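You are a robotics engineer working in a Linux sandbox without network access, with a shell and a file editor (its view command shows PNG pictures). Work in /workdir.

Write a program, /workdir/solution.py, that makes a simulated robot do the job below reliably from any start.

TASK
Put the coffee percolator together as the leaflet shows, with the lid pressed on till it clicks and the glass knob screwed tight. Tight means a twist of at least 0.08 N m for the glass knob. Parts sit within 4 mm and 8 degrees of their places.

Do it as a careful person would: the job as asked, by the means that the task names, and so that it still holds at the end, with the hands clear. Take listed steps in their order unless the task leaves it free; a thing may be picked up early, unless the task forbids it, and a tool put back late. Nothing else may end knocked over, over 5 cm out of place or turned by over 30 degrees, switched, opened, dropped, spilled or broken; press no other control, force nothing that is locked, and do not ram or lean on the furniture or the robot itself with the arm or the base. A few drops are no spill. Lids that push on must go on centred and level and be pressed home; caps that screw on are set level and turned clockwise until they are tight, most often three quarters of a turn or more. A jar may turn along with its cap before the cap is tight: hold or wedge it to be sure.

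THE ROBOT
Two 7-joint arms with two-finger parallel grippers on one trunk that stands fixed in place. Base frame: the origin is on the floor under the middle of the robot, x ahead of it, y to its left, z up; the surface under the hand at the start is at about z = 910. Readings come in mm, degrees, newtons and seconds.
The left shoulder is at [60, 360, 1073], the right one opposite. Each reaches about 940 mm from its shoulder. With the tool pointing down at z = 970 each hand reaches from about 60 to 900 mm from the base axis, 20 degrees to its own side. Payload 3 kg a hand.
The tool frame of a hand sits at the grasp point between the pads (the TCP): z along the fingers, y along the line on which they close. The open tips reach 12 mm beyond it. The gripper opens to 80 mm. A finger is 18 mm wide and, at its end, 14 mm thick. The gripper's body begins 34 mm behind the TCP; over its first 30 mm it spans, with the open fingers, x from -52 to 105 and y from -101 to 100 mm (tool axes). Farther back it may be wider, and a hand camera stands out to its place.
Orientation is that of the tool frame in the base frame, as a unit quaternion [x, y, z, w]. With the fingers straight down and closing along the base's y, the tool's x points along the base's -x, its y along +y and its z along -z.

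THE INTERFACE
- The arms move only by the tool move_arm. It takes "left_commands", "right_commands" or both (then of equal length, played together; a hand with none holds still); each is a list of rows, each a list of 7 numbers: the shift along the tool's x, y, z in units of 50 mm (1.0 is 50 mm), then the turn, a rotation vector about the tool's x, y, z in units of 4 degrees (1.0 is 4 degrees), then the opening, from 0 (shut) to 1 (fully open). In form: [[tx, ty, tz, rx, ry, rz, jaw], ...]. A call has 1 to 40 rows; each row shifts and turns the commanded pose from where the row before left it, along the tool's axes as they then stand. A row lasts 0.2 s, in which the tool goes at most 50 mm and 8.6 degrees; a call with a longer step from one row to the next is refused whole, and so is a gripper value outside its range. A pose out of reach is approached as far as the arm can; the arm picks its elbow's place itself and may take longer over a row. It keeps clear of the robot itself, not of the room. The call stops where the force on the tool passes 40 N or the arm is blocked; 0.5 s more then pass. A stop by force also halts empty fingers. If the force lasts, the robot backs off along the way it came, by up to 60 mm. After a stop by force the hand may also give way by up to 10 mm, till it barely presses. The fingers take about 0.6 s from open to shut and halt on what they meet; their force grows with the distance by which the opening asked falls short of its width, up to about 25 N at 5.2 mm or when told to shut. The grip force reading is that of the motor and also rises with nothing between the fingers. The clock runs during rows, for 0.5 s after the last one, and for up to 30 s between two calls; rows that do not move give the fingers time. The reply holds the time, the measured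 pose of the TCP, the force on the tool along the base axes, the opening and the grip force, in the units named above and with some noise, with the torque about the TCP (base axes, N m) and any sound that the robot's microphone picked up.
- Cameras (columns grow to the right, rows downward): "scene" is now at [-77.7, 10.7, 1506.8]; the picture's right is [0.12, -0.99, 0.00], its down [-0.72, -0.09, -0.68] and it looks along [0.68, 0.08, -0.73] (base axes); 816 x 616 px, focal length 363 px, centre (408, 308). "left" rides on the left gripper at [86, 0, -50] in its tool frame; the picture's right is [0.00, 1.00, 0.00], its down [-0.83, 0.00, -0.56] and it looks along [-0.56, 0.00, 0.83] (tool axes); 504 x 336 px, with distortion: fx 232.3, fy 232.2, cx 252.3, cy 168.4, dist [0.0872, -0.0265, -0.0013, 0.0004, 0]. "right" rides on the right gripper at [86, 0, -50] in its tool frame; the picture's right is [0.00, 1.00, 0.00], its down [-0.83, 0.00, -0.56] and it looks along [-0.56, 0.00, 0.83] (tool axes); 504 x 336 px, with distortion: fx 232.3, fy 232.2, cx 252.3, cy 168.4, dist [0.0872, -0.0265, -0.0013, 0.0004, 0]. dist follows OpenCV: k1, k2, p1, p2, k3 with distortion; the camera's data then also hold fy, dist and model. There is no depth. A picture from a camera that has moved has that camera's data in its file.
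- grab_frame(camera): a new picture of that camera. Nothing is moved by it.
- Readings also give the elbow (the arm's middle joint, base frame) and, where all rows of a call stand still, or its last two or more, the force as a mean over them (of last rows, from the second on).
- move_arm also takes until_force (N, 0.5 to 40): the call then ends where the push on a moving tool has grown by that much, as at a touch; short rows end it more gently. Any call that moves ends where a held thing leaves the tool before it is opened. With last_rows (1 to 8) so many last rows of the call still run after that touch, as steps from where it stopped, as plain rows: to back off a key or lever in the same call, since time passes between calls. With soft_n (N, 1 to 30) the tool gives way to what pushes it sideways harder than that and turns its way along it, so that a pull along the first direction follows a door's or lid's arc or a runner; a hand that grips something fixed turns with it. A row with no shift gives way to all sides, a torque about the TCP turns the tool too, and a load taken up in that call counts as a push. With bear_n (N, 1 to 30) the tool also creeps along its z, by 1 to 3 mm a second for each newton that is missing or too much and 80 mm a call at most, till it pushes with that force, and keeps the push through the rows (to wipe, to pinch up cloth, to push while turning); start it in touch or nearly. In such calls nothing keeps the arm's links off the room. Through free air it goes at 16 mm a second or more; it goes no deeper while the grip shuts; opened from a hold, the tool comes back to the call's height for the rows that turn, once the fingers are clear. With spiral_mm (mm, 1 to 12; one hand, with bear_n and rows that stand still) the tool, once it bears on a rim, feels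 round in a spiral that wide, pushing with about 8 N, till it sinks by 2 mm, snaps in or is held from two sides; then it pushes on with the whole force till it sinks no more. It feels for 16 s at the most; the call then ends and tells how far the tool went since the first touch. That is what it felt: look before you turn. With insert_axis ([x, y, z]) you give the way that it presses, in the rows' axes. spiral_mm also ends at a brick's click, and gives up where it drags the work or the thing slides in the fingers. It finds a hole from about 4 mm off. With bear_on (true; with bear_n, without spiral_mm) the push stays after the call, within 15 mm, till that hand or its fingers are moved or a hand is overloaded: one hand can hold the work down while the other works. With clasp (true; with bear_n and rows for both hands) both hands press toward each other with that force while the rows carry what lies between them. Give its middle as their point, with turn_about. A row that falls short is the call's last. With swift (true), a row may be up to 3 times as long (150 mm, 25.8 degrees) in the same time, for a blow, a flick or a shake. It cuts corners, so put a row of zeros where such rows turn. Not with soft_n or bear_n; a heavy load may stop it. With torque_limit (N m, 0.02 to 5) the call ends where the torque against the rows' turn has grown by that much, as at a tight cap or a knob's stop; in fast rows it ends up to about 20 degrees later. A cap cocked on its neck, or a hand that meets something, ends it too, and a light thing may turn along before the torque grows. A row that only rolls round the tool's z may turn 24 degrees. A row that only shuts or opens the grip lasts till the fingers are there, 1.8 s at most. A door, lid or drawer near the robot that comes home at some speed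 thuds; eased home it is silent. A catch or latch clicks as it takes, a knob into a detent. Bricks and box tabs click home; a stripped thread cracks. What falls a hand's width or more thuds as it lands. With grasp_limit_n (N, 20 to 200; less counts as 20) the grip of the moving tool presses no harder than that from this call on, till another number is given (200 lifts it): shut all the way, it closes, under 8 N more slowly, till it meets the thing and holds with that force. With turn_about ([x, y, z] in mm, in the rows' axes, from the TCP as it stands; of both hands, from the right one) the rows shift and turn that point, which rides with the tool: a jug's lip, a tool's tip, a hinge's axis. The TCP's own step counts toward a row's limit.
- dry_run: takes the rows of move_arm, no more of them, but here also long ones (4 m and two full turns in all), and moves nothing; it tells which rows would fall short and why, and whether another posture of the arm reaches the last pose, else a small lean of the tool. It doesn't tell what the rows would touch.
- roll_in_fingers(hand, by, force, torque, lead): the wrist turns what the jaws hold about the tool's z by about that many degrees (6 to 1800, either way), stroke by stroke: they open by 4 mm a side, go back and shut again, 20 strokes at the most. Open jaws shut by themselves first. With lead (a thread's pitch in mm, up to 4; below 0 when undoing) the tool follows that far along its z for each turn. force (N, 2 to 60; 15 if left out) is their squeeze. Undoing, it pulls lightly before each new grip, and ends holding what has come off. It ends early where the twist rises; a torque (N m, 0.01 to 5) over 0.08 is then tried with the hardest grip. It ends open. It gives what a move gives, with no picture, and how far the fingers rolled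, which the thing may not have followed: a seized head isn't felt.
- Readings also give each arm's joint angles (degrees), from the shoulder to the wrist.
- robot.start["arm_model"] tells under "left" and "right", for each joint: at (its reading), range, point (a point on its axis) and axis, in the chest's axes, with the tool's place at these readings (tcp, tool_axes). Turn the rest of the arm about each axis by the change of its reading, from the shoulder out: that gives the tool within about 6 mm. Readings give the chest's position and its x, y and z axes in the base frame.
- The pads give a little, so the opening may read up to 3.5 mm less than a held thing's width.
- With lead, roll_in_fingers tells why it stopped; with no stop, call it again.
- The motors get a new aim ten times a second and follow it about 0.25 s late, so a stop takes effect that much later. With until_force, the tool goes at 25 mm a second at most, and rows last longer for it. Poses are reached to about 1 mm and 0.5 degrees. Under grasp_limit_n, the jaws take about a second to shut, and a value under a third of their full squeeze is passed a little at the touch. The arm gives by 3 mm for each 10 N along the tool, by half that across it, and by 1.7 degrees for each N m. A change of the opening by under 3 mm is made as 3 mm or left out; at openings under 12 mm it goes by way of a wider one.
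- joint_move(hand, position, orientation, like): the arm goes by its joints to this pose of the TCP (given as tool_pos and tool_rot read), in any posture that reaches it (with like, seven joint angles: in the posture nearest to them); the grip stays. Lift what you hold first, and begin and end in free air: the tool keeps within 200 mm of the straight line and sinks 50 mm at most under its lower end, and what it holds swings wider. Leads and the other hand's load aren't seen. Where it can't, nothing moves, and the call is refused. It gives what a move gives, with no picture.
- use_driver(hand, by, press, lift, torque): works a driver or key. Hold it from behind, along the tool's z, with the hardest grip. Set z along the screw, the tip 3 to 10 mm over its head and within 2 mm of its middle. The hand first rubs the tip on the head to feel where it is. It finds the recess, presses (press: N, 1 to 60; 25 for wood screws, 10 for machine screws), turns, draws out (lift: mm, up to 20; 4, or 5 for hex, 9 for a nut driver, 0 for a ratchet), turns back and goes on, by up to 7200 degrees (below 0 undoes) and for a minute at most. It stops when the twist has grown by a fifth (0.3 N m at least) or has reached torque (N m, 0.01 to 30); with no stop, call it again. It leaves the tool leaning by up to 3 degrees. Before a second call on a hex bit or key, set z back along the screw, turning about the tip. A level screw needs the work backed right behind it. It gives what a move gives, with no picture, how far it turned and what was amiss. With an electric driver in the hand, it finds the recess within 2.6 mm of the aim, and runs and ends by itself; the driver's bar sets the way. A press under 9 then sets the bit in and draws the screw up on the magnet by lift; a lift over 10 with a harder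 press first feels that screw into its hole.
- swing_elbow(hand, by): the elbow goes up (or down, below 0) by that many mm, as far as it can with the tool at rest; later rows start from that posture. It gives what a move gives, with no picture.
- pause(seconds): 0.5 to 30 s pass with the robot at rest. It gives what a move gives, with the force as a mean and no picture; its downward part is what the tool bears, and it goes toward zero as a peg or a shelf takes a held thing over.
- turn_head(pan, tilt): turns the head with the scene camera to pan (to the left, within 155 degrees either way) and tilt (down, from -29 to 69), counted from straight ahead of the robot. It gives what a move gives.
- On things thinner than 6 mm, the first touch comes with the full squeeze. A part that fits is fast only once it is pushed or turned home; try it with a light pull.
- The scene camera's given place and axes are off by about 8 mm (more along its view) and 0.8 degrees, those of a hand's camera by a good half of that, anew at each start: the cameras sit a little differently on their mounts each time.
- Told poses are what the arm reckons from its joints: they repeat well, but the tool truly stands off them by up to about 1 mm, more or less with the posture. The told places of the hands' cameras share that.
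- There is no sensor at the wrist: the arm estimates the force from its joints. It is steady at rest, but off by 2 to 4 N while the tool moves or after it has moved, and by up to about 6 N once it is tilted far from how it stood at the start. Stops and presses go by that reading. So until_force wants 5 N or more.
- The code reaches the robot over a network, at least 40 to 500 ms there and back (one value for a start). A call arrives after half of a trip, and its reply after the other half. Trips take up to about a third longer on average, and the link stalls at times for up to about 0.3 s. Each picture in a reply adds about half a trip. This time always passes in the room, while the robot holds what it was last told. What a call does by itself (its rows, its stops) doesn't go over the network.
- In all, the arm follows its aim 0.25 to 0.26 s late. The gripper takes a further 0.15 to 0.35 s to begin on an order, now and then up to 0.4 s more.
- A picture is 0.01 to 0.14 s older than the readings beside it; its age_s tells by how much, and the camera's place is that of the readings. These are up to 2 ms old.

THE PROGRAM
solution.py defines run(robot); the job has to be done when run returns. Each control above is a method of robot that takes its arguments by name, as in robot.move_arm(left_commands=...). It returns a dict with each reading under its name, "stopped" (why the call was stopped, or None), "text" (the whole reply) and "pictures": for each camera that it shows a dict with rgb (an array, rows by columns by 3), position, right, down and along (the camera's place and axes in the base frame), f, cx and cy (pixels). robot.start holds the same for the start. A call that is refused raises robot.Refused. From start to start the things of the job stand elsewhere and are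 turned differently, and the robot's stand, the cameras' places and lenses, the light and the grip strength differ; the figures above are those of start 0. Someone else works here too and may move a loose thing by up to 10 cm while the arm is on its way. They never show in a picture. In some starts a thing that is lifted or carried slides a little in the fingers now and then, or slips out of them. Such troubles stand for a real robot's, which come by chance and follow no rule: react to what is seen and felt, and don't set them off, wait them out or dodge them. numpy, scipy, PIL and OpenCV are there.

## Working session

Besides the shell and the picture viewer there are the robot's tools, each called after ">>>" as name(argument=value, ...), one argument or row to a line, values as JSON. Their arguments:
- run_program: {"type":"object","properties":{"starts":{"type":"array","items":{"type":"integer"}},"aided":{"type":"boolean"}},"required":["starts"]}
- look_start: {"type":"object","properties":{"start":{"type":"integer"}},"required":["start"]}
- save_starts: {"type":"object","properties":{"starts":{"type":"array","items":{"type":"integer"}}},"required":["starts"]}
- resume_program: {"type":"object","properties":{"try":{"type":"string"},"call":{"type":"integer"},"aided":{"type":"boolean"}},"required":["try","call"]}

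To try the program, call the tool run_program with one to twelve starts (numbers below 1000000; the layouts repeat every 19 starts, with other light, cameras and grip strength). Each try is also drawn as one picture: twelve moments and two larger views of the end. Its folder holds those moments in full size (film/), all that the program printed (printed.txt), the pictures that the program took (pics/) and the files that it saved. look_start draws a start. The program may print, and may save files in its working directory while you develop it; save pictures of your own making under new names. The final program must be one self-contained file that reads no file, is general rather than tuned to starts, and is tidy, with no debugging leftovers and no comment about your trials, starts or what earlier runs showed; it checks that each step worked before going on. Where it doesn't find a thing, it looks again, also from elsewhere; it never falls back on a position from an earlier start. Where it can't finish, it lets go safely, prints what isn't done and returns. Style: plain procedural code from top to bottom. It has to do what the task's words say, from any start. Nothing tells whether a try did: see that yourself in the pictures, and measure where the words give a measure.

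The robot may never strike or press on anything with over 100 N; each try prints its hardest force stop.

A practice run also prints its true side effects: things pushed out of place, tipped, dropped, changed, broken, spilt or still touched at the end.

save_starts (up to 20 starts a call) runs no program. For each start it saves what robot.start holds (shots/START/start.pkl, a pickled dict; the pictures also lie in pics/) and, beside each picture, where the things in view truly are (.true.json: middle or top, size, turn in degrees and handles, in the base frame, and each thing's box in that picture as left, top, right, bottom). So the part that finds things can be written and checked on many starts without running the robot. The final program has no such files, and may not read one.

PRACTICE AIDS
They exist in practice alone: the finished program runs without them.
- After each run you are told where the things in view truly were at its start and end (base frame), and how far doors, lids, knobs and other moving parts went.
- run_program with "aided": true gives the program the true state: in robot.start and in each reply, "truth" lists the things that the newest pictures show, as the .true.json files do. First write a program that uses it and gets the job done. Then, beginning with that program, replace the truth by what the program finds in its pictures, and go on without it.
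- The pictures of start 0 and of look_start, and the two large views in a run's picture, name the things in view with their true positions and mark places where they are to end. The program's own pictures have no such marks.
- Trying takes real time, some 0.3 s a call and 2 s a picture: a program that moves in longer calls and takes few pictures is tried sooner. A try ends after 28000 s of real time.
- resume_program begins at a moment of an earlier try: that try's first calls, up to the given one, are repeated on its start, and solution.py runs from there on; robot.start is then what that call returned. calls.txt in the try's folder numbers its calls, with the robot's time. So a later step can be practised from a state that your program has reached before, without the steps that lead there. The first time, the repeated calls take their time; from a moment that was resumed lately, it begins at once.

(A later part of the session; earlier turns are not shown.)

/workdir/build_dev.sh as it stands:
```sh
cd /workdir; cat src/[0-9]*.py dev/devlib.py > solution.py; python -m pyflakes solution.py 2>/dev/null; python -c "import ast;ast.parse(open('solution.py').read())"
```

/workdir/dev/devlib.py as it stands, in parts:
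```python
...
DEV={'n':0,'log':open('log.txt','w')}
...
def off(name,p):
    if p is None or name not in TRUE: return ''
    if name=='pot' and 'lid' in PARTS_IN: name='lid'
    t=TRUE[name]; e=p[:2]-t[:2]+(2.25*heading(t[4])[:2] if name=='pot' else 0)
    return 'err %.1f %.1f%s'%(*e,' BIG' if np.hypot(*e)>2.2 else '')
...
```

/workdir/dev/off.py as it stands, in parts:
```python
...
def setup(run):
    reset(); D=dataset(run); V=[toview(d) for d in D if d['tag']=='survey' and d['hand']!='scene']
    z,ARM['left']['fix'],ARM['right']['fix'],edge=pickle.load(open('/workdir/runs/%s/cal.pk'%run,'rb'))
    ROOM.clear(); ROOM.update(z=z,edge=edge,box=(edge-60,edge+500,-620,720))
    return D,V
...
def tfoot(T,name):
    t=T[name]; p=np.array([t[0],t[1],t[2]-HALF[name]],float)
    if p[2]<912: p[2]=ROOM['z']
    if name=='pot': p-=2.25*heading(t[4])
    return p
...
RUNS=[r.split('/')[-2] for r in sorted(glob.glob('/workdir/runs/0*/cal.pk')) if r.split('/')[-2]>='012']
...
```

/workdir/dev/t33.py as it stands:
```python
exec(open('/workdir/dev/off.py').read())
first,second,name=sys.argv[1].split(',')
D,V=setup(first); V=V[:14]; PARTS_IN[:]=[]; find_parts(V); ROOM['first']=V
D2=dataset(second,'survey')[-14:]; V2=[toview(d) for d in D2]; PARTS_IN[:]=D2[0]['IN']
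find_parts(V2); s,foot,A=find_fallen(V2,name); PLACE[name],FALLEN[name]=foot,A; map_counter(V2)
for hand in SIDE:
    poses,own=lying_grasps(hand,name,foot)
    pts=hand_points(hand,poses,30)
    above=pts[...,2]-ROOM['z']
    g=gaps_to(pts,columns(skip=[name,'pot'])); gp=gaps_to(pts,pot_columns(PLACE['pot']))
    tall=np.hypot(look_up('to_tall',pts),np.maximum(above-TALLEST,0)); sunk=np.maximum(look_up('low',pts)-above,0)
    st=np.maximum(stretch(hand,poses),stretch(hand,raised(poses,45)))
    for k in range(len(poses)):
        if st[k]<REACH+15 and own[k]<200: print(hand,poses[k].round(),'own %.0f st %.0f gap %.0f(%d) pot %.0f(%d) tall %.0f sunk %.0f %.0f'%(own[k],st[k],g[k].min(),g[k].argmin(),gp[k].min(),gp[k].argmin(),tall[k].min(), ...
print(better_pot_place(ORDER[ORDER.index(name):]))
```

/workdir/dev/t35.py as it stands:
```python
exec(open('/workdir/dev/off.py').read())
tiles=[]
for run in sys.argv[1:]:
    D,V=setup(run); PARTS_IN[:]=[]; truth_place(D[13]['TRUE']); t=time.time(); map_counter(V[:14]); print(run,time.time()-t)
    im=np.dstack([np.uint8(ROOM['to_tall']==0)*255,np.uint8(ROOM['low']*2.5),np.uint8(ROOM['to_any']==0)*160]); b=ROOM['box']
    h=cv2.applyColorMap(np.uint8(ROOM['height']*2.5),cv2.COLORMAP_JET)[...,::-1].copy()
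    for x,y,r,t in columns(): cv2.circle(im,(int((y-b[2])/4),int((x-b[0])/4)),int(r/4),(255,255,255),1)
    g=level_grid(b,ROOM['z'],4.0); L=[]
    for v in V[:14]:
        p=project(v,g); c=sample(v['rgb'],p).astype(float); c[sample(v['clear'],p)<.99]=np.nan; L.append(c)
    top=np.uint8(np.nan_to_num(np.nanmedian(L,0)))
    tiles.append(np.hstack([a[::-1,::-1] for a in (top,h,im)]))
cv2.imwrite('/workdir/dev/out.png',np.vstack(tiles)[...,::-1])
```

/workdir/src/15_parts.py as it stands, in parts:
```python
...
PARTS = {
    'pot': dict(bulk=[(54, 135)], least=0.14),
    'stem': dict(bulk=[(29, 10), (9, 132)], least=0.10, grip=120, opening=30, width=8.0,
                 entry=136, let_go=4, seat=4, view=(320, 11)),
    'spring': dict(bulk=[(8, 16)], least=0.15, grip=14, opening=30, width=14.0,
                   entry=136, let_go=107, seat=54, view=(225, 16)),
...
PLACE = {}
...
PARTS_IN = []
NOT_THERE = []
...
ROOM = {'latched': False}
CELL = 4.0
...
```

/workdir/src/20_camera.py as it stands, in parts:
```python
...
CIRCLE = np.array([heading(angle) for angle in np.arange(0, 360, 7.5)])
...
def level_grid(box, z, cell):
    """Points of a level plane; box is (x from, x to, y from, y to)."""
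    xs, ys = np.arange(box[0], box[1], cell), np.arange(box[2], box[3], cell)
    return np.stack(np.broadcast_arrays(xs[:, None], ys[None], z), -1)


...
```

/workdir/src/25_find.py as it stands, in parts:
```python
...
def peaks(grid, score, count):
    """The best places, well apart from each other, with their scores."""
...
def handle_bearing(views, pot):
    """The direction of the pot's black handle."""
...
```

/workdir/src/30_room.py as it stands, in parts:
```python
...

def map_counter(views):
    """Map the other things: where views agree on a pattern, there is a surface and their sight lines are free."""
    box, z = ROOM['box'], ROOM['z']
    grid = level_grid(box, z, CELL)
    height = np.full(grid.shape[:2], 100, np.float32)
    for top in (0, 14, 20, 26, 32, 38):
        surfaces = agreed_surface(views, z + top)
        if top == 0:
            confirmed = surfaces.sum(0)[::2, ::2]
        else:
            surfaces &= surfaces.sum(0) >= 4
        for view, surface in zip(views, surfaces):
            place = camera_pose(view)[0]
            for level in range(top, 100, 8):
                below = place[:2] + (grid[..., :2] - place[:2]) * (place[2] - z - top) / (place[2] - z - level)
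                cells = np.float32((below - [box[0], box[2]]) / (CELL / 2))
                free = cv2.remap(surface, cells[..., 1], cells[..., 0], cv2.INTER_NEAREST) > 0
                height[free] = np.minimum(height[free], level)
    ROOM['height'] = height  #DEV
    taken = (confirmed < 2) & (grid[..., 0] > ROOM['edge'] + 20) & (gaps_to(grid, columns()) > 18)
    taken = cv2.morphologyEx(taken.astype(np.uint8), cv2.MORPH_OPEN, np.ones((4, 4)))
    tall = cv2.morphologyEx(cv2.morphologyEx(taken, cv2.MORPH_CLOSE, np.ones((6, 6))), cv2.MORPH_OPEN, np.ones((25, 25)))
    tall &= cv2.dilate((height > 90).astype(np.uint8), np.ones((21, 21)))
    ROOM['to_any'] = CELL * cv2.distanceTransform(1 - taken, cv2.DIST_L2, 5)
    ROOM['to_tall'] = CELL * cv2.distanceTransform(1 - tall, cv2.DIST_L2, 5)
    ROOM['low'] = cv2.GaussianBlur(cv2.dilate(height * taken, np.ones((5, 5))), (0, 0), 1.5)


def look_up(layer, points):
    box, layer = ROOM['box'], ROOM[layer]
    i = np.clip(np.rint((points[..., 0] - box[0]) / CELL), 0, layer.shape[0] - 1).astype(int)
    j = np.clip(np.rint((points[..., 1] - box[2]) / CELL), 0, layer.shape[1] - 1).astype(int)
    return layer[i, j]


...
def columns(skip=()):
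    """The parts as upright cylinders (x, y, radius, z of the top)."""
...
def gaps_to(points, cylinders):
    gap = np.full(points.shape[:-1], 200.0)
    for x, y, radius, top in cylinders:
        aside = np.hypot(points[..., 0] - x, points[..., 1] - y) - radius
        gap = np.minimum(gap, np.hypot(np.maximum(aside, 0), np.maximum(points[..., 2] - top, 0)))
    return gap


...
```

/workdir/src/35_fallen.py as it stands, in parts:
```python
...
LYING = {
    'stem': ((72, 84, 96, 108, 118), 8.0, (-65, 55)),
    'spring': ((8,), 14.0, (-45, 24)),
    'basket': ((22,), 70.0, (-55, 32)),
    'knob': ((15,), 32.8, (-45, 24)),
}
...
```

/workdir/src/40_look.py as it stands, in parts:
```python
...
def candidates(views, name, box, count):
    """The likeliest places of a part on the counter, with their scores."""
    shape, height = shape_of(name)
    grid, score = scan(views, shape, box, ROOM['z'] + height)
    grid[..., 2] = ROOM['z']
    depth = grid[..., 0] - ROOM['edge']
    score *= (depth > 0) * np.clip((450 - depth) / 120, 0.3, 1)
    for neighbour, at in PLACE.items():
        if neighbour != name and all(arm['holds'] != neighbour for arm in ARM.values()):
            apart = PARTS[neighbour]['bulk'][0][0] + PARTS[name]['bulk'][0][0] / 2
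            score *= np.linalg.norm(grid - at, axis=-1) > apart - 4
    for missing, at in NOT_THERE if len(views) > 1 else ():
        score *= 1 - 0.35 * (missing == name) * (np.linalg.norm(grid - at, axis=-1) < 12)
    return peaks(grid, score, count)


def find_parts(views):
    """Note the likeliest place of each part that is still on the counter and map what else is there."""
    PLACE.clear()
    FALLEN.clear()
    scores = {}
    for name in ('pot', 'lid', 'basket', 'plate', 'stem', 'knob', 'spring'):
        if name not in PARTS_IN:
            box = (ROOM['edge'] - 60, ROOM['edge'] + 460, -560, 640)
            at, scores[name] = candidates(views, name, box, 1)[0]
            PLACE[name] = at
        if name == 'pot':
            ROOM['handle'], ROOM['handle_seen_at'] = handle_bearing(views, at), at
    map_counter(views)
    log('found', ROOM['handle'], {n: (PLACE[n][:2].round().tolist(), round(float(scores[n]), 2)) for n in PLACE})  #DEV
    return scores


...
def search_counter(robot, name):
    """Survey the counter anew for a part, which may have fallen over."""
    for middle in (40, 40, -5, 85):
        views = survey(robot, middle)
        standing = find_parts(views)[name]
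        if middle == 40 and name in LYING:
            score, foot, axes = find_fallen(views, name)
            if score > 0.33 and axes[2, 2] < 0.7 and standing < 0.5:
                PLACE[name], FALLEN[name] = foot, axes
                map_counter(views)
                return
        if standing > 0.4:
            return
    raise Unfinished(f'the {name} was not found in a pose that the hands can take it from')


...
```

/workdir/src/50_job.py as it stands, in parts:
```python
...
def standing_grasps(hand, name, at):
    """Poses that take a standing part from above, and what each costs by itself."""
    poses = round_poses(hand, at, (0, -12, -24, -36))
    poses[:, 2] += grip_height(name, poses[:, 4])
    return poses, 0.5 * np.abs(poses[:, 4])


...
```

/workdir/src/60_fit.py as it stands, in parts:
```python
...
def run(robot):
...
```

View /workdir/dev/out.png

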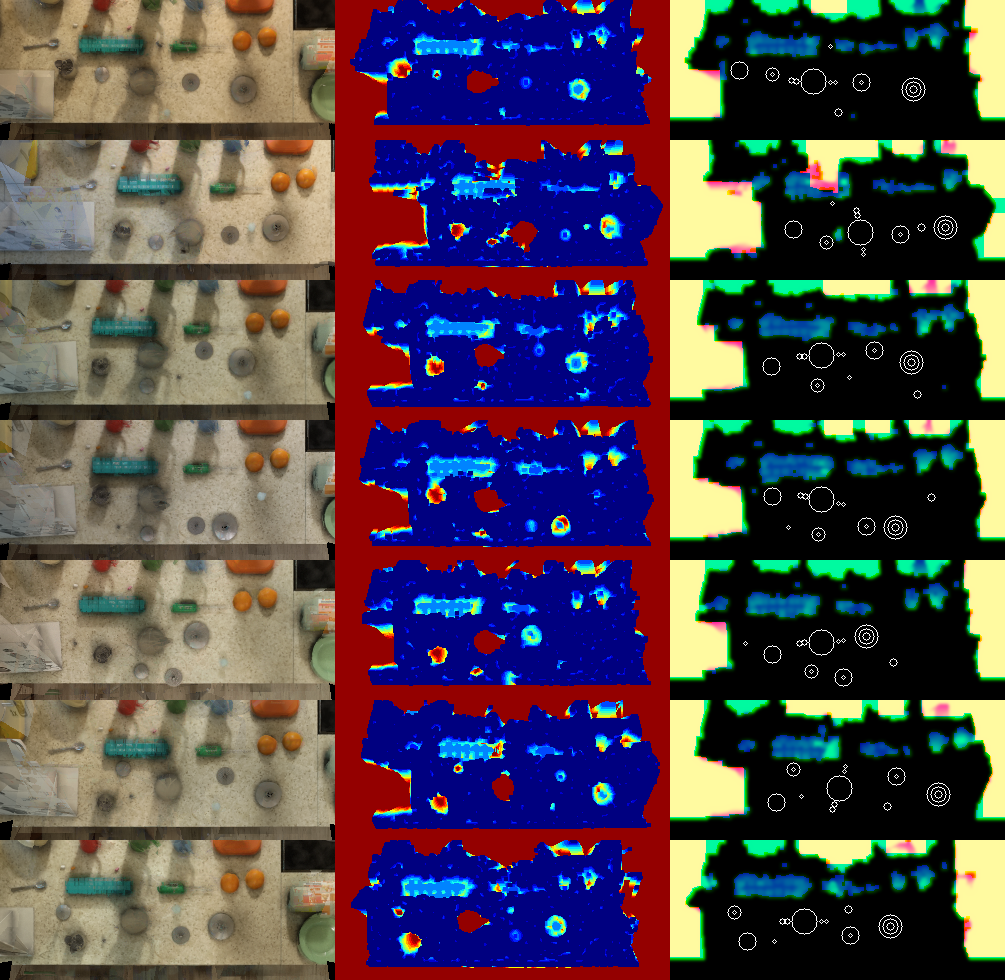

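```bash
cd /workdir && python - <<'EOF'
def cut(p,a,b,new=''):
    s=open(p).read(); i=s.index(a); j=s.index(b,i); open(p,'w').write(s[:i]+new+s[j:])
cut('src/30_room.py',"    tall = cv2.morphologyEx(cv2.morph","    ROOM['to_any']",'''    tall = cv2.morphologyEx(taken & (height > 60), cv2.MORPH_CLOSE, np.ones((5, 5)))
    tall = taken & cv2.dilate(cv2.morphologyEx(tall, cv2.MORPH_OPEN, np.ones((15, 15))), np.ones((9, 9)))
''')
EOF
python dev/t35.py 036_start110 036_start111 036_start117 026_start103 027_start104 027_start105 027_start106 027_start107 2>/dev/null >/dev/null; python dev/t34.py 036_start111 spring 76 | cut -c1-200 | sed -n 5,14p; python dev/t35.py 036_start110 036_start111 036_start117 026_start103 027_start104 027_start105 027_start106 2>/dev/null >/dev/null
```

```text
left [ 836.   70.  927. -216.  -24.] own 12 st 668 gap 66(100) pot 47(41) tall 44(59) sunk 10 20
left [ 836.   70.  927. -201.  -24.] own 12 st 665 gap 67(107) pot 41(28) tall 40(59) sunk 10 15
left [ 836.   70.  927. -186.  -24.] own 12 st 668 gap 57(16) pot 30(65) tall 40(59) sunk 11 24
left [ 836.   70.  927. -171.  -24.] own 12 st 676 gap 44(16) pot 33(65) tall 40(64) sunk 26 42
left [ 836.   70.  927. -156.  -24.] own 12 st 689 gap 48(16) pot 43(86) tall 40(64) sunk 26 63
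left [ 836.   70.  927. -141.  -24.] own 12 st 706 gap 52(42) pot 28(113) tall 49(64) sunk 34 107
left [ 836.   70.  927. -216.  -36.] own 18 st 639 gap 32(107) pot 47(54) tall 64(59) sunk 13 20
left [ 836.   70.  927. -201.  -36.] own 18 st 636 gap 37(107) pot 40(28) tall 60(59) sunk 10 13
left [ 836.   70.  927. -186.  -36.] own 18 st 639 gap 51(107) pot 29(65) tall 60(59) sunk 17 27
left [ 836.   70.  927. -171.  -36.] own 18 st 649 gap 43(16) pot 17(65) tall 60(64) sunk 29 45
```

View /workdir/dev/out.png

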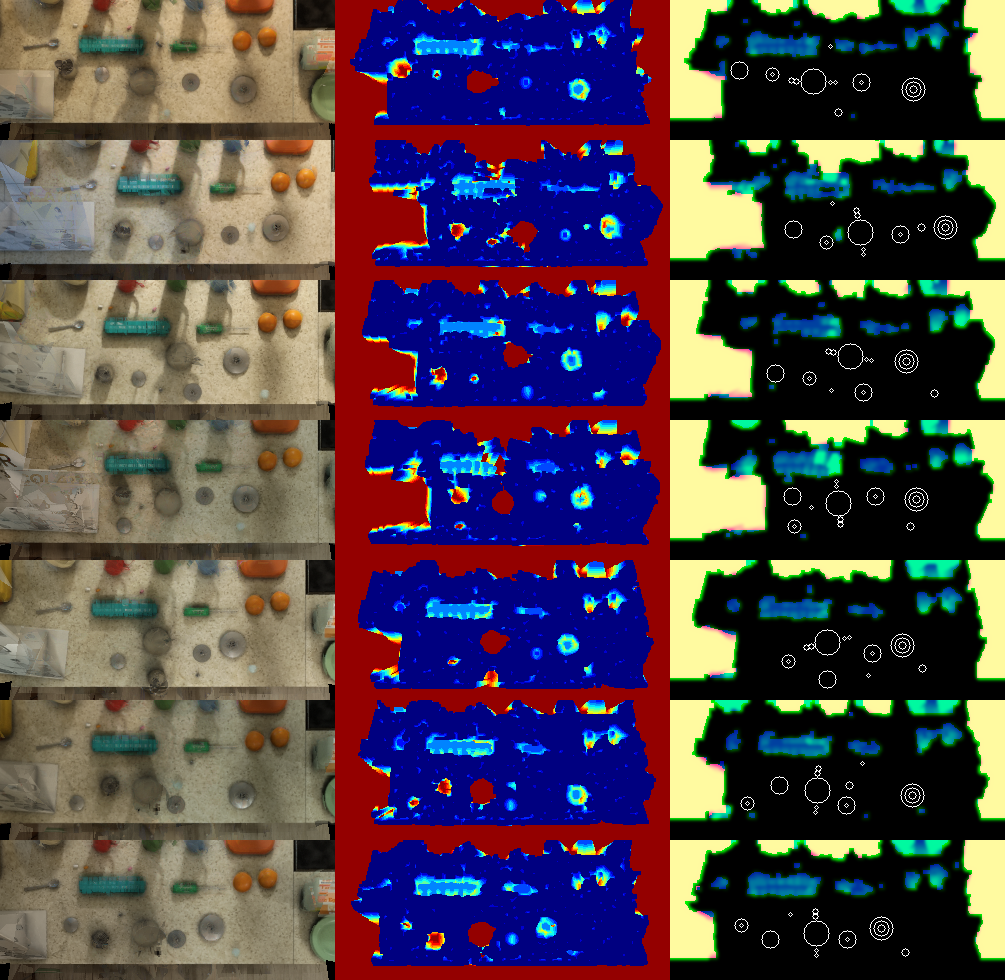

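```bash
cd /workdir && python - <<'EOF'
def sub(p,old,new):
    s=open(p).read(); assert old in s,(p,old); open(p,'w').write(s.replace(old,new))
def cut(p,a,b,new=''):
    s=open(p).read(); i=s.index(a); j=s.index(b,i); open(p,'w').write(s[:i]+new+s[j:])
sub('src/30_room.py','''def map_counter(views):
    """Map the other things: where views agree on a pattern, there is a surface and their sight lines are free."""''','''def map_heights(views):
    """Map how high things can be: where views agree on a pattern, there is a surface and their sight lines are free."""''')
sub('src/30_room.py',"confirmed = surfaces.sum(0)[::2, ::2]","ROOM['bare'] = surfaces.sum(0)[::2, ::2] >= 2")
cut('src/30_room.py',"    ROOM['height'] = height  #DEV","    taken = cv2.morph",'''    ROOM['height'] = height


def map_clutter():
    """Map the things that are not the percolator's parts."""
    grid, height = level_grid(ROOM['box'], ROOM['z'], CELL), ROOM['height']
    taken = ~ROOM['bare'] & (grid[..., 0] > ROOM['edge'] + 20) & (gaps_to(grid, columns()) > 18)
''')
sub('src/40_look.py',"""    for missing, at in NOT_THERE if len(views) > 1 else ():
        score *= 1 - 0.35 * (missing == name) * (np.linalg.norm(grid - at, axis=-1) < 12)
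""","""    if len(views) > 1:
        around = (PARTS[name]['bulk'][0][0] + 20) * CIRCLE[::3]
        score *= np.clip(look_up('bare', grid[:, :, None] + around).mean(2) / 0.35, 0.3, 1)
        for missing, at in NOT_THERE:
            score *= 1 - 0.35 * (missing == name) * (np.linalg.norm(grid - at, axis=-1) < 12)
""")
sub('src/40_look.py',"    scores = {}\n","    map_heights(views)\n    scores = {}\n")
sub('src/40_look.py',"map_counter(views)","map_clutter()")
sub('src/50_job.py',"(0, -12, -24, -36))\n    poses[:, 2] +=","(0, -12, -24, -36, -46))\n    poses[:, 2] +=")
sub('dev/t30.py',"map_counter(V2)","map_clutter()"); sub('dev/t33.py',"map_counter(V2)","map_clutter()"); sub('dev/t35.py',"map_counter(V[:14])","map_heights(V[:14]); map_clutter()")
EOF
cat > dev/t36.py <<'EOF'
exec(open('/workdir/dev/off.py').read())
from multiprocessing import Pool
def job(run):
    D,V=setup(run); out=[]
    for k in range(0,len(V)-13,14):
        W=V[k:k+14]; T=W[-1]['d']['TRUE']; PARTS_IN[:]=W[0]['d'].get('IN',[]); sc=find_parts(W); line='%s/%d '%(run[:3]+run[9:],k//14)
        for n in sc:
            if n not in T: continue
            e=np.linalg.norm((PLACE[n]-tfoot(T,n))[:2]); c=candidates(W,n,(ROOM['edge']-60,ROOM['edge']+460,-560,640),2)
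            line+='%s %.2f/%.2f%s '%(n[:3],sc[n],c[1][1],' !!%d'%e if e>6 else '')
        out.append(line)
    return '\n'.join(out)
if __name__=='__main__':
    runs=[r for r in RUNS if any(r.startswith(a) for a in sys.argv[1:])]
    cv2.setNumThreads(1)
    with Pool(4) as p:
        for o in p.imap(job,runs): print(o)
EOF
nproc; time python dev/t36.py 013 014 020 026 027 036
```

```text
2
Still running in the background as job /tmp/bash_jobs.1000/f7d79eb4e2dc (pid 8027).
```

```bash
cd /workdir; cat /tmp/bash_jobs.1000/f7d79eb4e2dc/stdout /tmp/bash_jobs.1000/f7d79eb4e2dc/stderr; cat /tmp/bash_jobs.1000/f7d79eb4e2dc/rc; ps aux | grep t36 | head; free -m
```

```text
2
agent     8063  0.0  0.0   4320  2648 ?        S    15:47   0:00 grep t36
               total        used        free      shared  buff/cache   available
Mem:            3984        1426        2240          13         547        2558
Swap:              0           0           0cat: /tmp/bash_jobs.1000/f7d79eb4e2dc/rc: No such file or directory
```

```bash
cd /workdir && kill -- -$(cat /tmp/bash_jobs.1000/f7d79eb4e2dc/pid); sed -i 's/Pool(4)/Pool(2)/; s/print(o)/print(o,flush=True)/' dev/t36.py && export OMP_NUM_THREADS=1 OPENBLAS_NUM_THREADS=1 && time timeout 500 python dev/t36.py 026 027 036
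```

```text
026103/0 pot 0.89/0.20 lid 0.81/0.15 bas 0.74/0.12 pla 0.76/0.23 ste 0.74/0.25 kno 0.83/0.38 spr 0.90/0.30 
026103/1 pot 0.89/0.20 lid 0.81/0.13 bas 0.75/0.15 pla 0.82/0.19 ste 0.26/0.24 !!176 kno 0.87/0.65 spr 0.74/0.37 
026103/2 pot 0.90/0.19 lid 0.82/0.14 bas 0.75/0.11 pla 0.79/0.18 ste 0.27/0.24 !!349 kno 0.95/0.34 spr 0.68/0.34 
027104/0 pot 0.88/0.19 lid 0.76/0.22 bas 0.87/0.15 pla 0.86/0.24 ste 0.65/0.29 kno 0.95/0.59 spr 0.84/0.39 
027105/0 pot 0.91/0.20 lid 0.79/0.18 bas 0.75/0.15 pla 0.80/0.25 ste 0.70/0.27 kno 0.82/0.56 spr 0.69/0.42 
027106/0 pot 0.91/0.23 lid 0.75/0.18 bas 0.86/0.13 pla 0.76/0.20 ste 0.70/0.28 kno 0.86/0.51 spr 0.93/0.42 
027107/0 pot 0.88/0.20 lid 0.70/0.20 bas 0.82/0.16 pla 0.72/0.21 ste 0.69/0.31 kno 0.65/0.38 spr 0.85/0.35 
027108/0 pot 0.87/0.21 lid 0.70/0.20 bas 0.85/0.17 pla 0.83/0.25 ste 0.73/0.34 kno 0.77/0.56 spr 0.89/0.52 
027108/1 pot 0.86/0.18 lid 0.71/0.20 bas 0.83/0.15 pla 0.78/0.26 ste 0.40/0.35 !!161 kno 0.75/0.13 spr 0.89/0.50 
027109/0 pot 0.86/0.22 lid 0.80/0.15 bas 0.81/0.16 pla 0.84/0.21 ste 0.74/0.30 kno 0.91/0.48 spr 0.82/0.33 
027109/1 pot 0.85/0.19 lid 0.79/0.15 bas 0.81/0.17 pla 0.83/0.23 ste 0.22/0.22 !!163 kno 0.95/0.67 spr 0.83/0.35 
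027109/2 pot 0.83/0.18 lid 0.79/0.16 bas 0.80/0.15 pla 0.78/0.19 ste 0.31/0.26 !!151 kno 0.93/0.46 spr 0.80/0.34 
036110/0 pot 0.84/0.22 lid 0.73/0.20 bas 0.87/0.18 pla 0.83/0.23 ste 0.69/0.39 kno 0.95/0.62 spr 0.81/0.45 
036110/1 pot 0.88/0.20 lid 0.74/0.20 bas 0.86/0.14 pla 0.84/0.23 kno 0.86/0.61 spr 0.49/0.42 !!562 
036111/0 pot 0.85/0.22 lid 0.78/0.22 bas 0.77/0.12 pla 0.73/0.26 ste 0.69/0.34 kno 0.97/0.34 spr 0.57/0.33 
036111/1 pot 0.88/0.20 lid 0.78/0.23 bas 0.76/0.14 pla 0.73/0.25 kno 1.00/0.34 spr 0.52/0.33 
036112/0 pot 0.87/0.21 lid 0.75/0.18 bas 0.85/0.18 pla 0.84/0.25 ste 0.64/0.37 kno 0.98/0.46 spr 0.82/0.47 
036113/0 pot 0.84/0.21 lid 0.76/0.19 bas 0.74/0.14 pla 0.87/0.23 ste 0.58/0.34 kno 1.00/0.57 spr 0.89/0.45 
036114/0 pot 0.88/0.19 lid 0.75/0.16 bas 0.83/0.13 pla 0.83/0.19 ste 0.59/0.31 kno 0.74/0.45 spr 0.98/0.47 
036115/0 pot 0.91/0.19 lid 0.77/0.14 bas 0.82/0.15 pla 0.86/0.23 ste 0.57/0.30 kno 0.73/0.51 spr 0.92/0.31 
036116/0 pot 0.87/0.21 lid 0.74/0.22 bas 0.86/0.15 pla 0.85/0.22 ste 0.75/0.31 kno 0.79/0.69 spr 0.90/0.46 
036117/0 pot 0.86/0.22 lid 0.75/0.17 bas 0.78/0.14 pla 0.85/0.30 ste 0.74/0.37 kno 1.00/0.38 spr 0.78/0.48 
real	7m59.779s
user	14m55.608s
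sys	0m47.349s
```

```bash
cd /workdir && python - <<'EOF'
def sub(p,old,new):
    s=open(p).read(); assert old in s,(p,old); open(p,'w').write(s.replace(old,new))
def cut(p,a,b,new=''):
    s=open(p).read(); i=s.index(a); j=s.index(b,i); open(p,'w').write(s[:i]+new+s[j:])
cut('src/40_look.py',"    if len(views) > 1:\n        around","def find_parts",'''    return peaks(grid, score, count)


def credit(name, at):
    """Less than 1 for a place with little bare counter round it, or where a near look did not show the part."""
    bare = look_up('bare', at + (PARTS[name]['bulk'][0][0] + 20) * CIRCLE).mean()
    misses = sum(missing == name and np.linalg.norm(at - place) < 12 for missing, place in NOT_THERE)
    return np.clip(bare / 0.35, 0.3, 1) * 0.65 ** misses


''')
sub('src/40_look.py',"""            at, scores[name] = candidates(views, name, box, 1)[0]
            PLACE[name] = at
        if name == 'pot':
            ROOM['handle'], ROOM['handle_seen_at'] = handle_bearing(views, at), at
""","""            options = [(at, score * credit(name, at)) for at, score in candidates(views, name, box, 8)]
            PLACE[name], scores[name] = max(options, key=lambda option: option[1])
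        if name == 'pot':
            ROOM['handle'], ROOM['handle_seen_at'] = handle_bearing(views, PLACE[name]), PLACE[name]
""")
sub('src/40_look.py',"if middle == 40 and name in LYING:","if middle == 40 and name in ('stem', 'basket'):")
EOF
sh build_dev.sh
```

```text
(no output)
```

>>> run_program(
  starts=[111,118,119,120,121,122,123,124],
  aided=true,
)

```text
start 111: the program ran to its end; ended at 528 s after 211 calls; force stops 0; side effects: none; picture: runs/037_start111/film.png
truly, at the start (base frame, mm): percolator pot middle [715.0, -42.0, 977.0], turned -171.0 degrees; pump stem middle [676.0, 95.0, 976.0], turned 98.0 degrees; basket spring middle [834.0, 70.0, 918.0], turned -128.0 degrees; coffee basket middle [728.0, 224.0, 933.0], turned -169.0 degrees; spreader plate middle [708.0, -201.0, 918.0], turned 172.0 degrees; percolator lid middle [736.0, -381.0, 925.0], turned 86.0 degrees; glass knob middle [738.0, -286.0, 925.0], turned -95.0 degrees; monday lid of the morning pill organizer middle [895.0, 192.0, 936.0], turned to -0.0 degrees (shut 0.0, open 110.0); tuesday lid of the morning pill organizer middle [895.0, 156.0, 936.0], turned to -0.0 degrees (shut 0.0, open 110.0); sunday lid of the morning pill organizer middle [895.0, 228.0, 936.0], turned to -0.0 degrees (shut 0.0, open 110.0); wednesday lid of the morning pill organizer middle [895.0, 120.0, 936.0], turned to -0.0 degrees (shut 0.0, open 110.0); thursday lid of the morning pill organizer middle [895.0, 84.0, 936.0], turned to -0.0 degrees (shut 0.0, open 110.0); morning pill organizer middle [900.0, 120.0, 922.0], turned -90.0 degrees; friday lid of the morning pill organizer middle [895.0, 48.0, 936.0], turned to -0.0 degrees (shut 0.0, open 110.0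); saturday lid of the morning pill organizer middle [895.0, 12.0, 936.0], turned to -0.0 degrees (shut 0.0, open 110.0); teaspoon middle [900.0, 401.0, 914.0], turned -80.0 degrees
truly, at the end (base frame, mm): percolator pot middle [650.0, -55.0, 977.0], turned -174.0 degrees; pump stem middle [652.0, -54.0, 980.0], turned 7.0 degrees; coffee basket middle [623.0, 320.0, 946.0], turned -36.0 degrees; spreader plate middle [708.0, -201.0, 918.0], turned 172.0 degrees; percolator lid middle [736.0, -381.0, 925.0], turned 86.0 degrees; glass knob middle [738.0, -286.0, 925.0], turned -95.0 degrees
truly, parts that move: monday lid of the morning pill organizer turns from 0 (shut) to 110 (open) degrees: -0 at the start, -0 to -0 on the way, -0 at the end; tuesday lid of the morning pill organizer turns from 0 (shut) to 110 (open) degrees: -0 at the start, -0 to -0 on the way, -0 at the end; sunday lid of the morning pill organizer turns from 0 (shut) to 110 (open) degrees: -0 at the start, -0 to -0 on the way, -0 at the end; wednesday lid of the morning pill organizer turns from 0 (shut) to 110 (open) degrees: -0 at the start, -0 to -0 on the way, -0 at the end; thursday lid of the morning pill organizer turns from 0 (shut) to 110 (open) degrees: -0 at the start, -0 to -0 on the way, -0 at the end; friday lid of the morning pill organizer turns from 0 (shut) to 110 (open) degrees: -0 at the start, -0 to -0 on the way, -0 at the end; saturday lid of the morning pill organizer turns from 0 (shut) to 110 (open) degrees: -0 at the start, -0 to -0 on the way, -0 at the end; mixer whisk turns from 0 (shut) to 360 (open) degrees: -0 at the start, -0 to -0 on the way, -0 at the end
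Not done: no hand gets at the basket - in the pot so far: stem, spring

start 118: the program ran to its end; ended at 579 s after 249 calls; force stops 0; side effects: none; picture: runs/037_start118/film.png
truly, at the start (base frame, mm): percolator pot middle [785.0, 83.0, 977.0], turned -90.0 degrees; pump stem middle [821.0, 246.0, 976.0], turned -111.0 degrees; basket spring middle [782.0, 344.0, 918.0], turned -113.0 degrees; coffee basket middle [677.0, 318.0, 933.0], turned -142.0 degrees; spreader plate middle [658.0, 45.0, 918.0], turned 76.0 degrees; percolator lid middle [775.0, -253.0, 925.0], turned -137.0 degrees; glass knob middle [731.0, -133.0, 925.0], turned 146.0 degrees
truly, at the end (base frame, mm): percolator pot middle [734.0, 121.0, 977.0], turned -159.0 degrees; spreader plate middle [737.0, 122.0, 1033.0], turned 147.0 degrees; percolator lid middle [735.0, 122.0, 1054.0], turned -150.0 degrees; glass knob middle [735.0, 122.0, 1077.0], turned -80.0 degrees
truly, parts that move: thursday lid of the morning pill organizer turns from 0 (shut) to 110 (open) degrees: -0 at the start, -0 to -0 on the way, -0 at the end; friday lid of the morning pill organizer turns from 0 (shut) to 110 (open) degrees: -0 at the start, -0 to -0 on the way, -0 at the end; wednesday lid of the morning pill organizer turns from 0 (shut) to 110 (open) degrees: -0 at the start, -0 to -0 on the way, -0 at the end; saturday lid of the morning pill organizer turns from 0 (shut) to 110 (open) degrees: -0 at the start, -0 to -0 on the way, -0 at the end; tuesday lid of the morning pill organizer turns from 0 (shut) to 110 (open) degrees: -0 at the start, -0 to -0 on the way, -0 at the end; monday lid of the morning pill organizer turns from 0 (shut) to 110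 (open) degrees: -0 at the start, -0 to -0 on the way, -0 at the end; sunday lid of the morning pill organizer turns from 0 (shut) to 110 (open) degrees: -0 at the start, -0 to -0 on the way, -0 at the end; thermometer button slides from 0 (shut) to 4 (open) mm: -0 at the start, -0 to -0 on the way, -0 at the end

start 119: the program ran to its end; ended at 452 s after 206 calls; force stops 0; side effects: none; picture: runs/037_start119/film.png
truly, at the start (base frame, mm): percolator pot middle [615.0, 116.0, 977.0], turned -90.0 degrees; pump stem middle [496.0, 243.0, 976.0], turned 87.0 degrees; basket spring middle [614.0, -44.0, 918.0], turned -161.0 degrees; coffee basket middle [668.0, 319.0, 933.0], turned 8.0 degrees; spreader plate middle [502.0, -37.0, 918.0], turned 84.0 degrees; percolator lid middle [610.0, -171.0, 925.0], turned -112.0 degrees; glass knob middle [499.0, 131.0, 925.0], turned 29.0 degrees; tuesday lid of the morning pill organizer middle [745.0, 306.0, 936.0], turned to -0.0 degrees (shut 0.0, open 110.0); monday lid of the morning pill organizer middle [745.0, 342.0, 936.0], turned to -0.0 degrees (shut 0.0, open 110.0); wednesday lid of the morning pill organizer middle [745.0, 270.0, 936.0], turned to -0.0 degrees (shut 0.0, open 110.0); sunday lid of the morning pill organizer middle [745.0, 378.0, 936.0], turned to -0.0 degrees (shut 0.0, open 110.0); thursday lid of the morning pill organizer middle [745.0, 234.0, 936.0], turned to -0.0 degrees (shut 0.0, open 110.0); friday lid of the morning pill organizer middle [745.0, 198.0, 936.0], turned to -0.0 degrees (shut 0.0, open 110.0); morning pill organizer middle [750.0, 270.0, 922.0], turned -90.0 degrees; saturday lid of the morning pill organizer middle [745.0, 162.0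, 936.0], turned to -0.0 degrees (shut 0.0, open 110.0); orange half middle [765.0, -250.0, 928.0], turned -90.0 degrees
truly, at the end (base frame, mm): percolator pot middle [613.0, 115.0, 977.0], turned -156.0 degrees; spreader plate middle [615.0, 115.0, 1033.0], turned 148.0 degrees; percolator lid middle [615.0, 117.0, 1054.0], turned -69.0 degrees; glass knob middle [615.0, 117.0, 1077.0], turned -168.0 degrees; salad plate middle [545.0, -610.0, 921.0], turned -90.0 degrees
truly, parts that move: tuesday lid of the morning pill organizer turns from 0 (shut) to 110 (open) degrees: -0 at the start, -0 to -0 on the way, -0 at the end; monday lid of the morning pill organizer turns from 0 (shut) to 110 (open) degrees: -0 at the start, -0 to -0 on the way, -0 at the end; wednesday lid of the morning pill organizer turns from 0 (shut) to 110 (open) degrees: -0 at the start, -0 to -0 on the way, -0 at the end; sunday lid of the morning pill organizer turns from 0 (shut) to 110 (open) degrees: -0 at the start, -0 to -0 on the way, -0 at the end; thursday lid of the morning pill organizer turns from 0 (shut) to 110 (open) degrees: -0 at the start, -0 to -0 on the way, -0 at the end; friday lid of the morning pill organizer turns from 0 (shut) to 110 (open) degrees: -0 at the start, -0 to -0 on the way, -0 at the end; saturday lid of the morning pill organizer turns from 0 (shut) to 110 (open) degrees: -0 at the start, -0 to -0 on the way, -0 at the end; thermometer button slides from 0 (shut) to 4 (open) mm: -0 at the start, -0 to -0 on the way, -0 at the end

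start 120: the program ran to its end; ended at 553 s after 240 calls; force stops 0; side effects: none; picture: runs/037_start120/film.png
truly, at the start (base frame, mm): percolator pot middle [716.0, -52.0, 977.0], turned -93.0 degrees; pump stem middle [762.0, 120.0, 976.0], turned -119.0 degrees; basket spring middle [661.0, 286.0, 918.0], turned -40.0 degrees; coffee basket middle [643.0, 199.0, 933.0], turned -96.0 degrees; spreader plate middle [591.0, -104.0, 918.0], turned 126.0 degrees; percolator lid middle [730.0, -334.0, 925.0], turned 19.0 degrees; glass knob middle [768.0, -235.0, 925.0], turned -84.0 degrees
truly, at the end (base frame, mm): percolator pot middle [736.0, -43.0, 977.0], turned 68.0 degrees; pump stem middle [735.0, -45.0, 980.0], turned 148.0 degrees; coffee basket middle [735.0, -45.0, 1002.0], turned -41.0 degrees; spreader plate middle [735.0, -45.0, 1033.0], turned 77.0 degrees; percolator lid middle [735.0, -45.0, 1054.0], turned -67.0 degrees; glass knob middle [735.0, -45.0, 1077.0], turned 167.0 degrees; percolator leaflet middle [659.0, 607.0, 1043.0], turned -90.0 degrees
truly, parts that move: tuesday lid of the morning pill organizer turns from 0 (shut) to 110 (open) degrees: -0 at the start, -0 to -0 on the way, -0 at the end; monday lid of the morning pill organizer turns from 0 (shut) to 110 (open) degrees: -0 at the start, -0 to -0 on the way, -0 at the end; wednesday lid of the morning pill organizer turns from 0 (shut) to 110 (open) degrees: -0 at the start, -0 to -0 on the way, -0 at the end; sunday lid of the morning pill organizer turns from 0 (shut) to 110 (open) degrees: -0 at the start, -0 to -0 on the way, -0 at the end; thursday lid of the morning pill organizer turns from 0 (shut) to 110 (open) degrees: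 -0 at the start, -0 to -0 on the way, -0 at the end; friday lid of the morning pill organizer turns from 0 (shut) to 110 (open) degrees: -0 at the start, -0 to -0 on the way, -0 at the end; saturday lid of the morning pill organizer turns from 0 (shut) to 110 (open) degrees: -0 at the start, -0 to -0 on the way, -0 at the end; mixer whisk turns from 0 (shut) to 360 (open) degrees: -0 at the start, -0 to -0 on the way, -0 at the end

start 121: the program ran to its end; ended at 556 s after 245 calls; force stops 0; side effects: none; picture: runs/037_start121/film.png
truly, at the start (base frame, mm): percolator pot middle [633.0, 160.0, 977.0], turned 145.0 degrees; pump stem middle [711.0, 424.0, 976.0], turned -116.0 degrees; basket spring middle [667.0, 11.0, 918.0], turned 94.0 degrees; coffee basket middle [563.0, 464.0, 933.0], turned -84.0 degrees; spreader plate middle [565.0, -5.0, 918.0], turned -154.0 degrees; percolator lid middle [688.0, -161.0, 925.0], turned 114.0 degrees; glass knob middle [554.0, -175.0, 925.0], turned -110.0 degrees; friday lid of the morning pill organizer middle [795.0, 248.0, 936.0], turned to -0.0 degrees (shut 0.0, open 110.0); thursday lid of the morning pill organizer middle [795.0, 284.0, 936.0], turned to -0.0 degrees (shut 0.0, open 110.0); saturday lid of the morning pill organizer middle [795.0, 212.0, 936.0], turned to -0.0 degrees (shut 0.0, open 110.0); wednesday lid of the morning pill organizer middle [795.0, 320.0, 936.0], turned to -0.0 degrees (shut 0.0, open 110.0); tuesday lid of the morning pill organizer middle [795.0, 356.0, 936.0], turned to -0.0 degrees (shut 0.0, open 110.0); morning pill organizer middle [800.0, 320.0, 922.0], turned -90.0 degrees; monday lid of the morning pill organizer middle [795.0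, 392.0, 936.0], turned to -0.0 degrees (shut 0.0, open 110.0); sunday lid of the morning pill organizer middle [795.0, 428.0, 936.0], turned to -0.0 degrees (shut 0.0, open 110.0); thermometer button middle [790.0, 64.0, 933.0], slid to -0.0 (shut 0.0, open 4.0)
truly, at the end (base frame, mm): percolator pot middle [636.0, 157.0, 977.0], turned 89.0 degrees; spreader plate middle [636.0, 153.0, 1033.0], turned 51.0 degrees; percolator lid middle [635.0, 155.0, 1054.0], turned 169.0 degrees; glass knob middle [635.0, 155.0, 1077.0], turned 130.0 degrees; salad plate middle [595.0, -560.0, 921.0], turned -90.0 degrees
truly, parts that move: friday lid of the morning pill organizer turns from 0 (shut) to 110 (open) degrees: -0 at the start, -0 to -0 on the way, -0 at the end; thursday lid of the morning pill organizer turns from 0 (shut) to 110 (open) degrees: -0 at the start, -0 to -0 on the way, -0 at the end; saturday lid of the morning pill organizer turns from 0 (shut) to 110 (open) degrees: -0 at the start, -0 to -0 on the way, -0 at the end; wednesday lid of the morning pill organizer turns from 0 (shut) to 110 (open) degrees: -0 at the start, -0 to -0 on the way, -0 at the end; tuesday lid of the morning pill organizer turns from 0 (shut) to 110 (open) degrees: -0 at the start, -0 to -0 on the way, -0 at the end; monday lid of the morning pill organizer turns from 0 (shut) to 110 (open) degrees: -0 at the start, -0 to -0 on the way, -0 at the end; sunday lid of the morning pill organizer turns from 0 (shut) to 110 (open) degrees: -0 at the start, -0 to -0 on the way, -0 at the end; thermometer button slides from 0 (shut) to 4 (open) mm: -0 at the start, -0 to -0 on the way, -0 at the end

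start 122: the program ran to its end; ended at 519 s after 242 calls; force stops 0; side effects: none; picture: runs/037_start122/film.png
truly, at the start (base frame, mm): percolator pot middle [754.0, 47.0, 977.0], turned 6.0 degrees; pump stem middle [658.0, 221.0, 976.0], turned 76.0 degrees; basket spring middle [732.0, 154.0, 918.0], turned -173.0 degrees; coffee basket middle [778.0, 229.0, 933.0], turned -81.0 degrees; spreader plate middle [779.0, -101.0, 918.0], turned 15.0 degrees; percolator lid middle [767.0, -266.0, 925.0], turned 62.0 degrees; glass knob middle [658.0, -243.0, 925.0], turned 78.0 degrees
truly, at the end (base frame, mm): percolator pot middle [669.0, 16.0, 977.0], turned -46.0 degrees; spreader plate middle [669.0, 18.0, 1033.0], turned 34.0 degrees; percolator lid middle [667.0, 18.0, 1055.0], turned 148.0 degrees; glass knob middle [667.0, 18.0, 1078.0], turned 132.0 degrees
truly, parts that move: wednesday lid of the morning pill organizer turns from 0 (shut) to 110 (open) degrees: -0 at the start, -0 to -0 on the way, -0 at the end; tuesday lid of the morning pill organizer turns from 0 (shut) to 110 (open) degrees: -0 at the start, -0 to -0 on the way, -0 at the end; thursday lid of the morning pill organizer turns from 0 (shut) to 110 (open) degrees: -0 at the start, -0 to -0 on the way, -0 at the end; monday lid of the morning pill organizer turns from 0 (shut) to 110 (open) degrees: -0 at the start, -0 to -0 on the way, -0 at the end; friday lid of the morning pill organizer turns from 0 (shut) to 110 (open) degrees: -0 at the start, -0 to -0 on the way, -0 at the end; sunday lid of the morning pill organizer turns from 0 (shut) to 110 (open) degrees: -0 at the start, -0 to -0 on the way, -0 at the end; saturday lid of the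 morning pill organizer turns from 0 (shut) to 110 (open) degrees: -0 at the start, -0 to -0 on the way, -0 at the end; mixer head turns from 0 (shut) to 50 (open) degrees: -0 at the start, -0 to -0 on the way, -0 at the end

start 123: the program ran to its end; ended at 540 s after 254 calls; force stops 0; side effects: none; picture: runs/037_start123/film.png
truly, at the start (base frame, mm): percolator pot middle [671.0, 87.0, 977.0], turned -77.0 degrees; pump stem middle [592.0, 244.0, 976.0], turned 180.0 degrees; basket spring middle [537.0, -74.0, 918.0], turned 162.0 degrees; coffee basket middle [523.0, 91.0, 933.0], turned 61.0 degrees; spreader plate middle [624.0, -90.0, 918.0], turned -100.0 degrees; percolator lid middle [659.0, -211.0, 925.0], turned -98.0 degrees; glass knob middle [565.0, -290.0, 925.0], turned 169.0 degrees; friday lid of the morning pill organizer middle [795.0, 148.0, 936.0], turned to -0.0 degrees (shut 0.0, open 110.0); saturday lid of the morning pill organizer middle [795.0, 112.0, 936.0], turned to -0.0 degrees (shut 0.0, open 110.0); thursday lid of the morning pill organizer middle [795.0, 184.0, 936.0], turned to -0.0 degrees (shut 0.0, open 110.0); wednesday lid of the morning pill organizer middle [795.0, 220.0, 936.0], turned to -0.0 degrees (shut 0.0, open 110.0); tuesday lid of the morning pill organizer middle [795.0, 256.0, 936.0], turned to -0.0 degrees (shut 0.0, open 110.0); morning pill organizer middle [800.0, 220.0, 922.0], turned -90.0 degrees; monday lid of the morning pill organizer middle [795.0, 292.0, 936.0], turned to -0.0 degrees (shut 0.0, open 110.0); thermometer button middle [790.0, -36.0, 933.0], slid to -0.0 (shut 0.0, open 4.0); sunday lid of the morning pill organizer middle [795.0, 328.0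, 936.0], turned to -0.0 degrees (shut 0.0, open 110.0)
truly, at the end (base frame, mm): percolator pot middle [670.0, 87.0, 977.0], turned 135.0 degrees; spreader plate middle [673.0, 85.0, 1033.0], turned -84.0 degrees; percolator lid middle [671.0, 86.0, 1054.0], turned -132.0 degrees; glass knob middle [671.0, 86.0, 1077.0], turned 138.0 degrees; percolator leaflet middle [639.0, 659.0, 1043.0], turned -96.0 degrees
truly, parts that move: friday lid of the morning pill organizer turns from 0 (shut) to 110 (open) degrees: -0 at the start, -0 to -0 on the way, -0 at the end; saturday lid of the morning pill organizer turns from 0 (shut) to 110 (open) degrees: -0 at the start, -0 to -0 on the way, -0 at the end; thursday lid of the morning pill organizer turns from 0 (shut) to 110 (open) degrees: -0 at the start, -0 to -0 on the way, -0 at the end; wednesday lid of the morning pill organizer turns from 0 (shut) to 110 (open) degrees: -0 at the start, -0 to -0 on the way, -0 at the end; tuesday lid of the morning pill organizer turns from 0 (shut) to 110 (open) degrees: -0 at the start, -0 to -0 on the way, -0 at the end; monday lid of the morning pill organizer turns from 0 (shut) to 110 (open) degrees: -0 at the start, -0 to -0 on the way, -0 at the end; thermometer button slides from 0 (shut) to 4 (open) mm: -0 at the start, -0 to -0 on the way, -0 at the end; sunday lid of the morning pill organizer turns from 0 (shut) to 110 (open) degrees: -0 at the start, -0 to -0 on the way, -0 at the end

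start 124: the program ran to its end; ended at 465 s after 203 calls; force stops 0; side effects: none; picture: runs/037_start124/film.png
truly, at the start (base frame, mm): percolator pot middle [621.0, 132.0, 977.0], turned 177.0 degrees; pump stem middle [570.0, 409.0, 976.0], turned 12.0 degrees; basket spring middle [730.0, -49.0, 918.0], turned -74.0 degrees; coffee basket middle [640.0, 280.0, 933.0], turned 37.0 degrees; spreader plate middle [563.0, 13.0, 918.0], turned 89.0 degrees; percolator lid middle [601.0, -249.0, 925.0], turned -164.0 degrees; glass knob middle [640.0, 0.0, 925.0], turned 149.0 degrees; monday lid of the morning pill organizer middle [795.0, 292.0, 936.0], turned to -0.0 degrees (shut 0.0, open 110.0); sunday lid of the morning pill organizer middle [795.0, 328.0, 936.0], turned to -0.0 degrees (shut 0.0, open 110.0); tuesday lid of the morning pill organizer middle [795.0, 256.0, 936.0], turned to -0.0 degrees (shut 0.0, open 110.0); wednesday lid of the morning pill organizer middle [795.0, 220.0, 936.0], turned to -0.0 degrees (shut 0.0, open 110.0); thursday lid of the morning pill organizer middle [795.0, 184.0, 936.0], turned to -0.0 degrees (shut 0.0, open 110.0); morning pill organizer middle [800.0, 220.0, 922.0], turned -90.0 degrees; friday lid of the morning pill organizer middle [795.0, 148.0, 936.0], turned to -0.0 degrees (shut 0.0, open 110.0); orange half middle [815.0, -300.0, 928.0], turned -90.0 degrees
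truly, at the end (base frame, mm): percolator pot middle [623.0, 132.0, 977.0], turned 109.0 degrees; spreader plate middle [625.0, 128.0, 1033.0], turned 116.0 degrees; percolator lid middle [624.0, 130.0, 1054.0], turned -113.0 degrees; glass knob middle [624.0, 130.0, 1077.0], turned 60.0 degrees
truly, parts that move: monday lid of the morning pill organizer turns from 0 (shut) to 110 (open) degrees: -0 at the start, -0 to -0 on the way, -0 at the end; sunday lid of the morning pill organizer turns from 0 (shut) to 110 (open) degrees: -0 at the start, -0 to -0 on the way, -0 at the end; tuesday lid of the morning pill organizer turns from 0 (shut) to 110 (open) degrees: -0 at the start, -0 to -0 on the way, -0 at the end; wednesday lid of the morning pill organizer turns from 0 (shut) to 110 (open) degrees: -0 at the start, -0 to -0 on the way, -0 at the end; thursday lid of the morning pill organizer turns from 0 (shut) to 110 (open) degrees: -0 at the start, -0 to -0 on the way, -0 at the end; friday lid of the morning pill organizer turns from 0 (shut) to 110 (open) degrees: -0 at the start, -0 to -0 on the way, -0 at the end; saturday lid of the morning pill organizer turns from 0 (shut) to 110 (open) degrees: -0 at the start, -0 to -0 on the way, -0 at the end; thermometer button slides from 0 (shut) to 4 (open) mm: -0 at the start, -0 to -0 on the way, -0 at the end
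```

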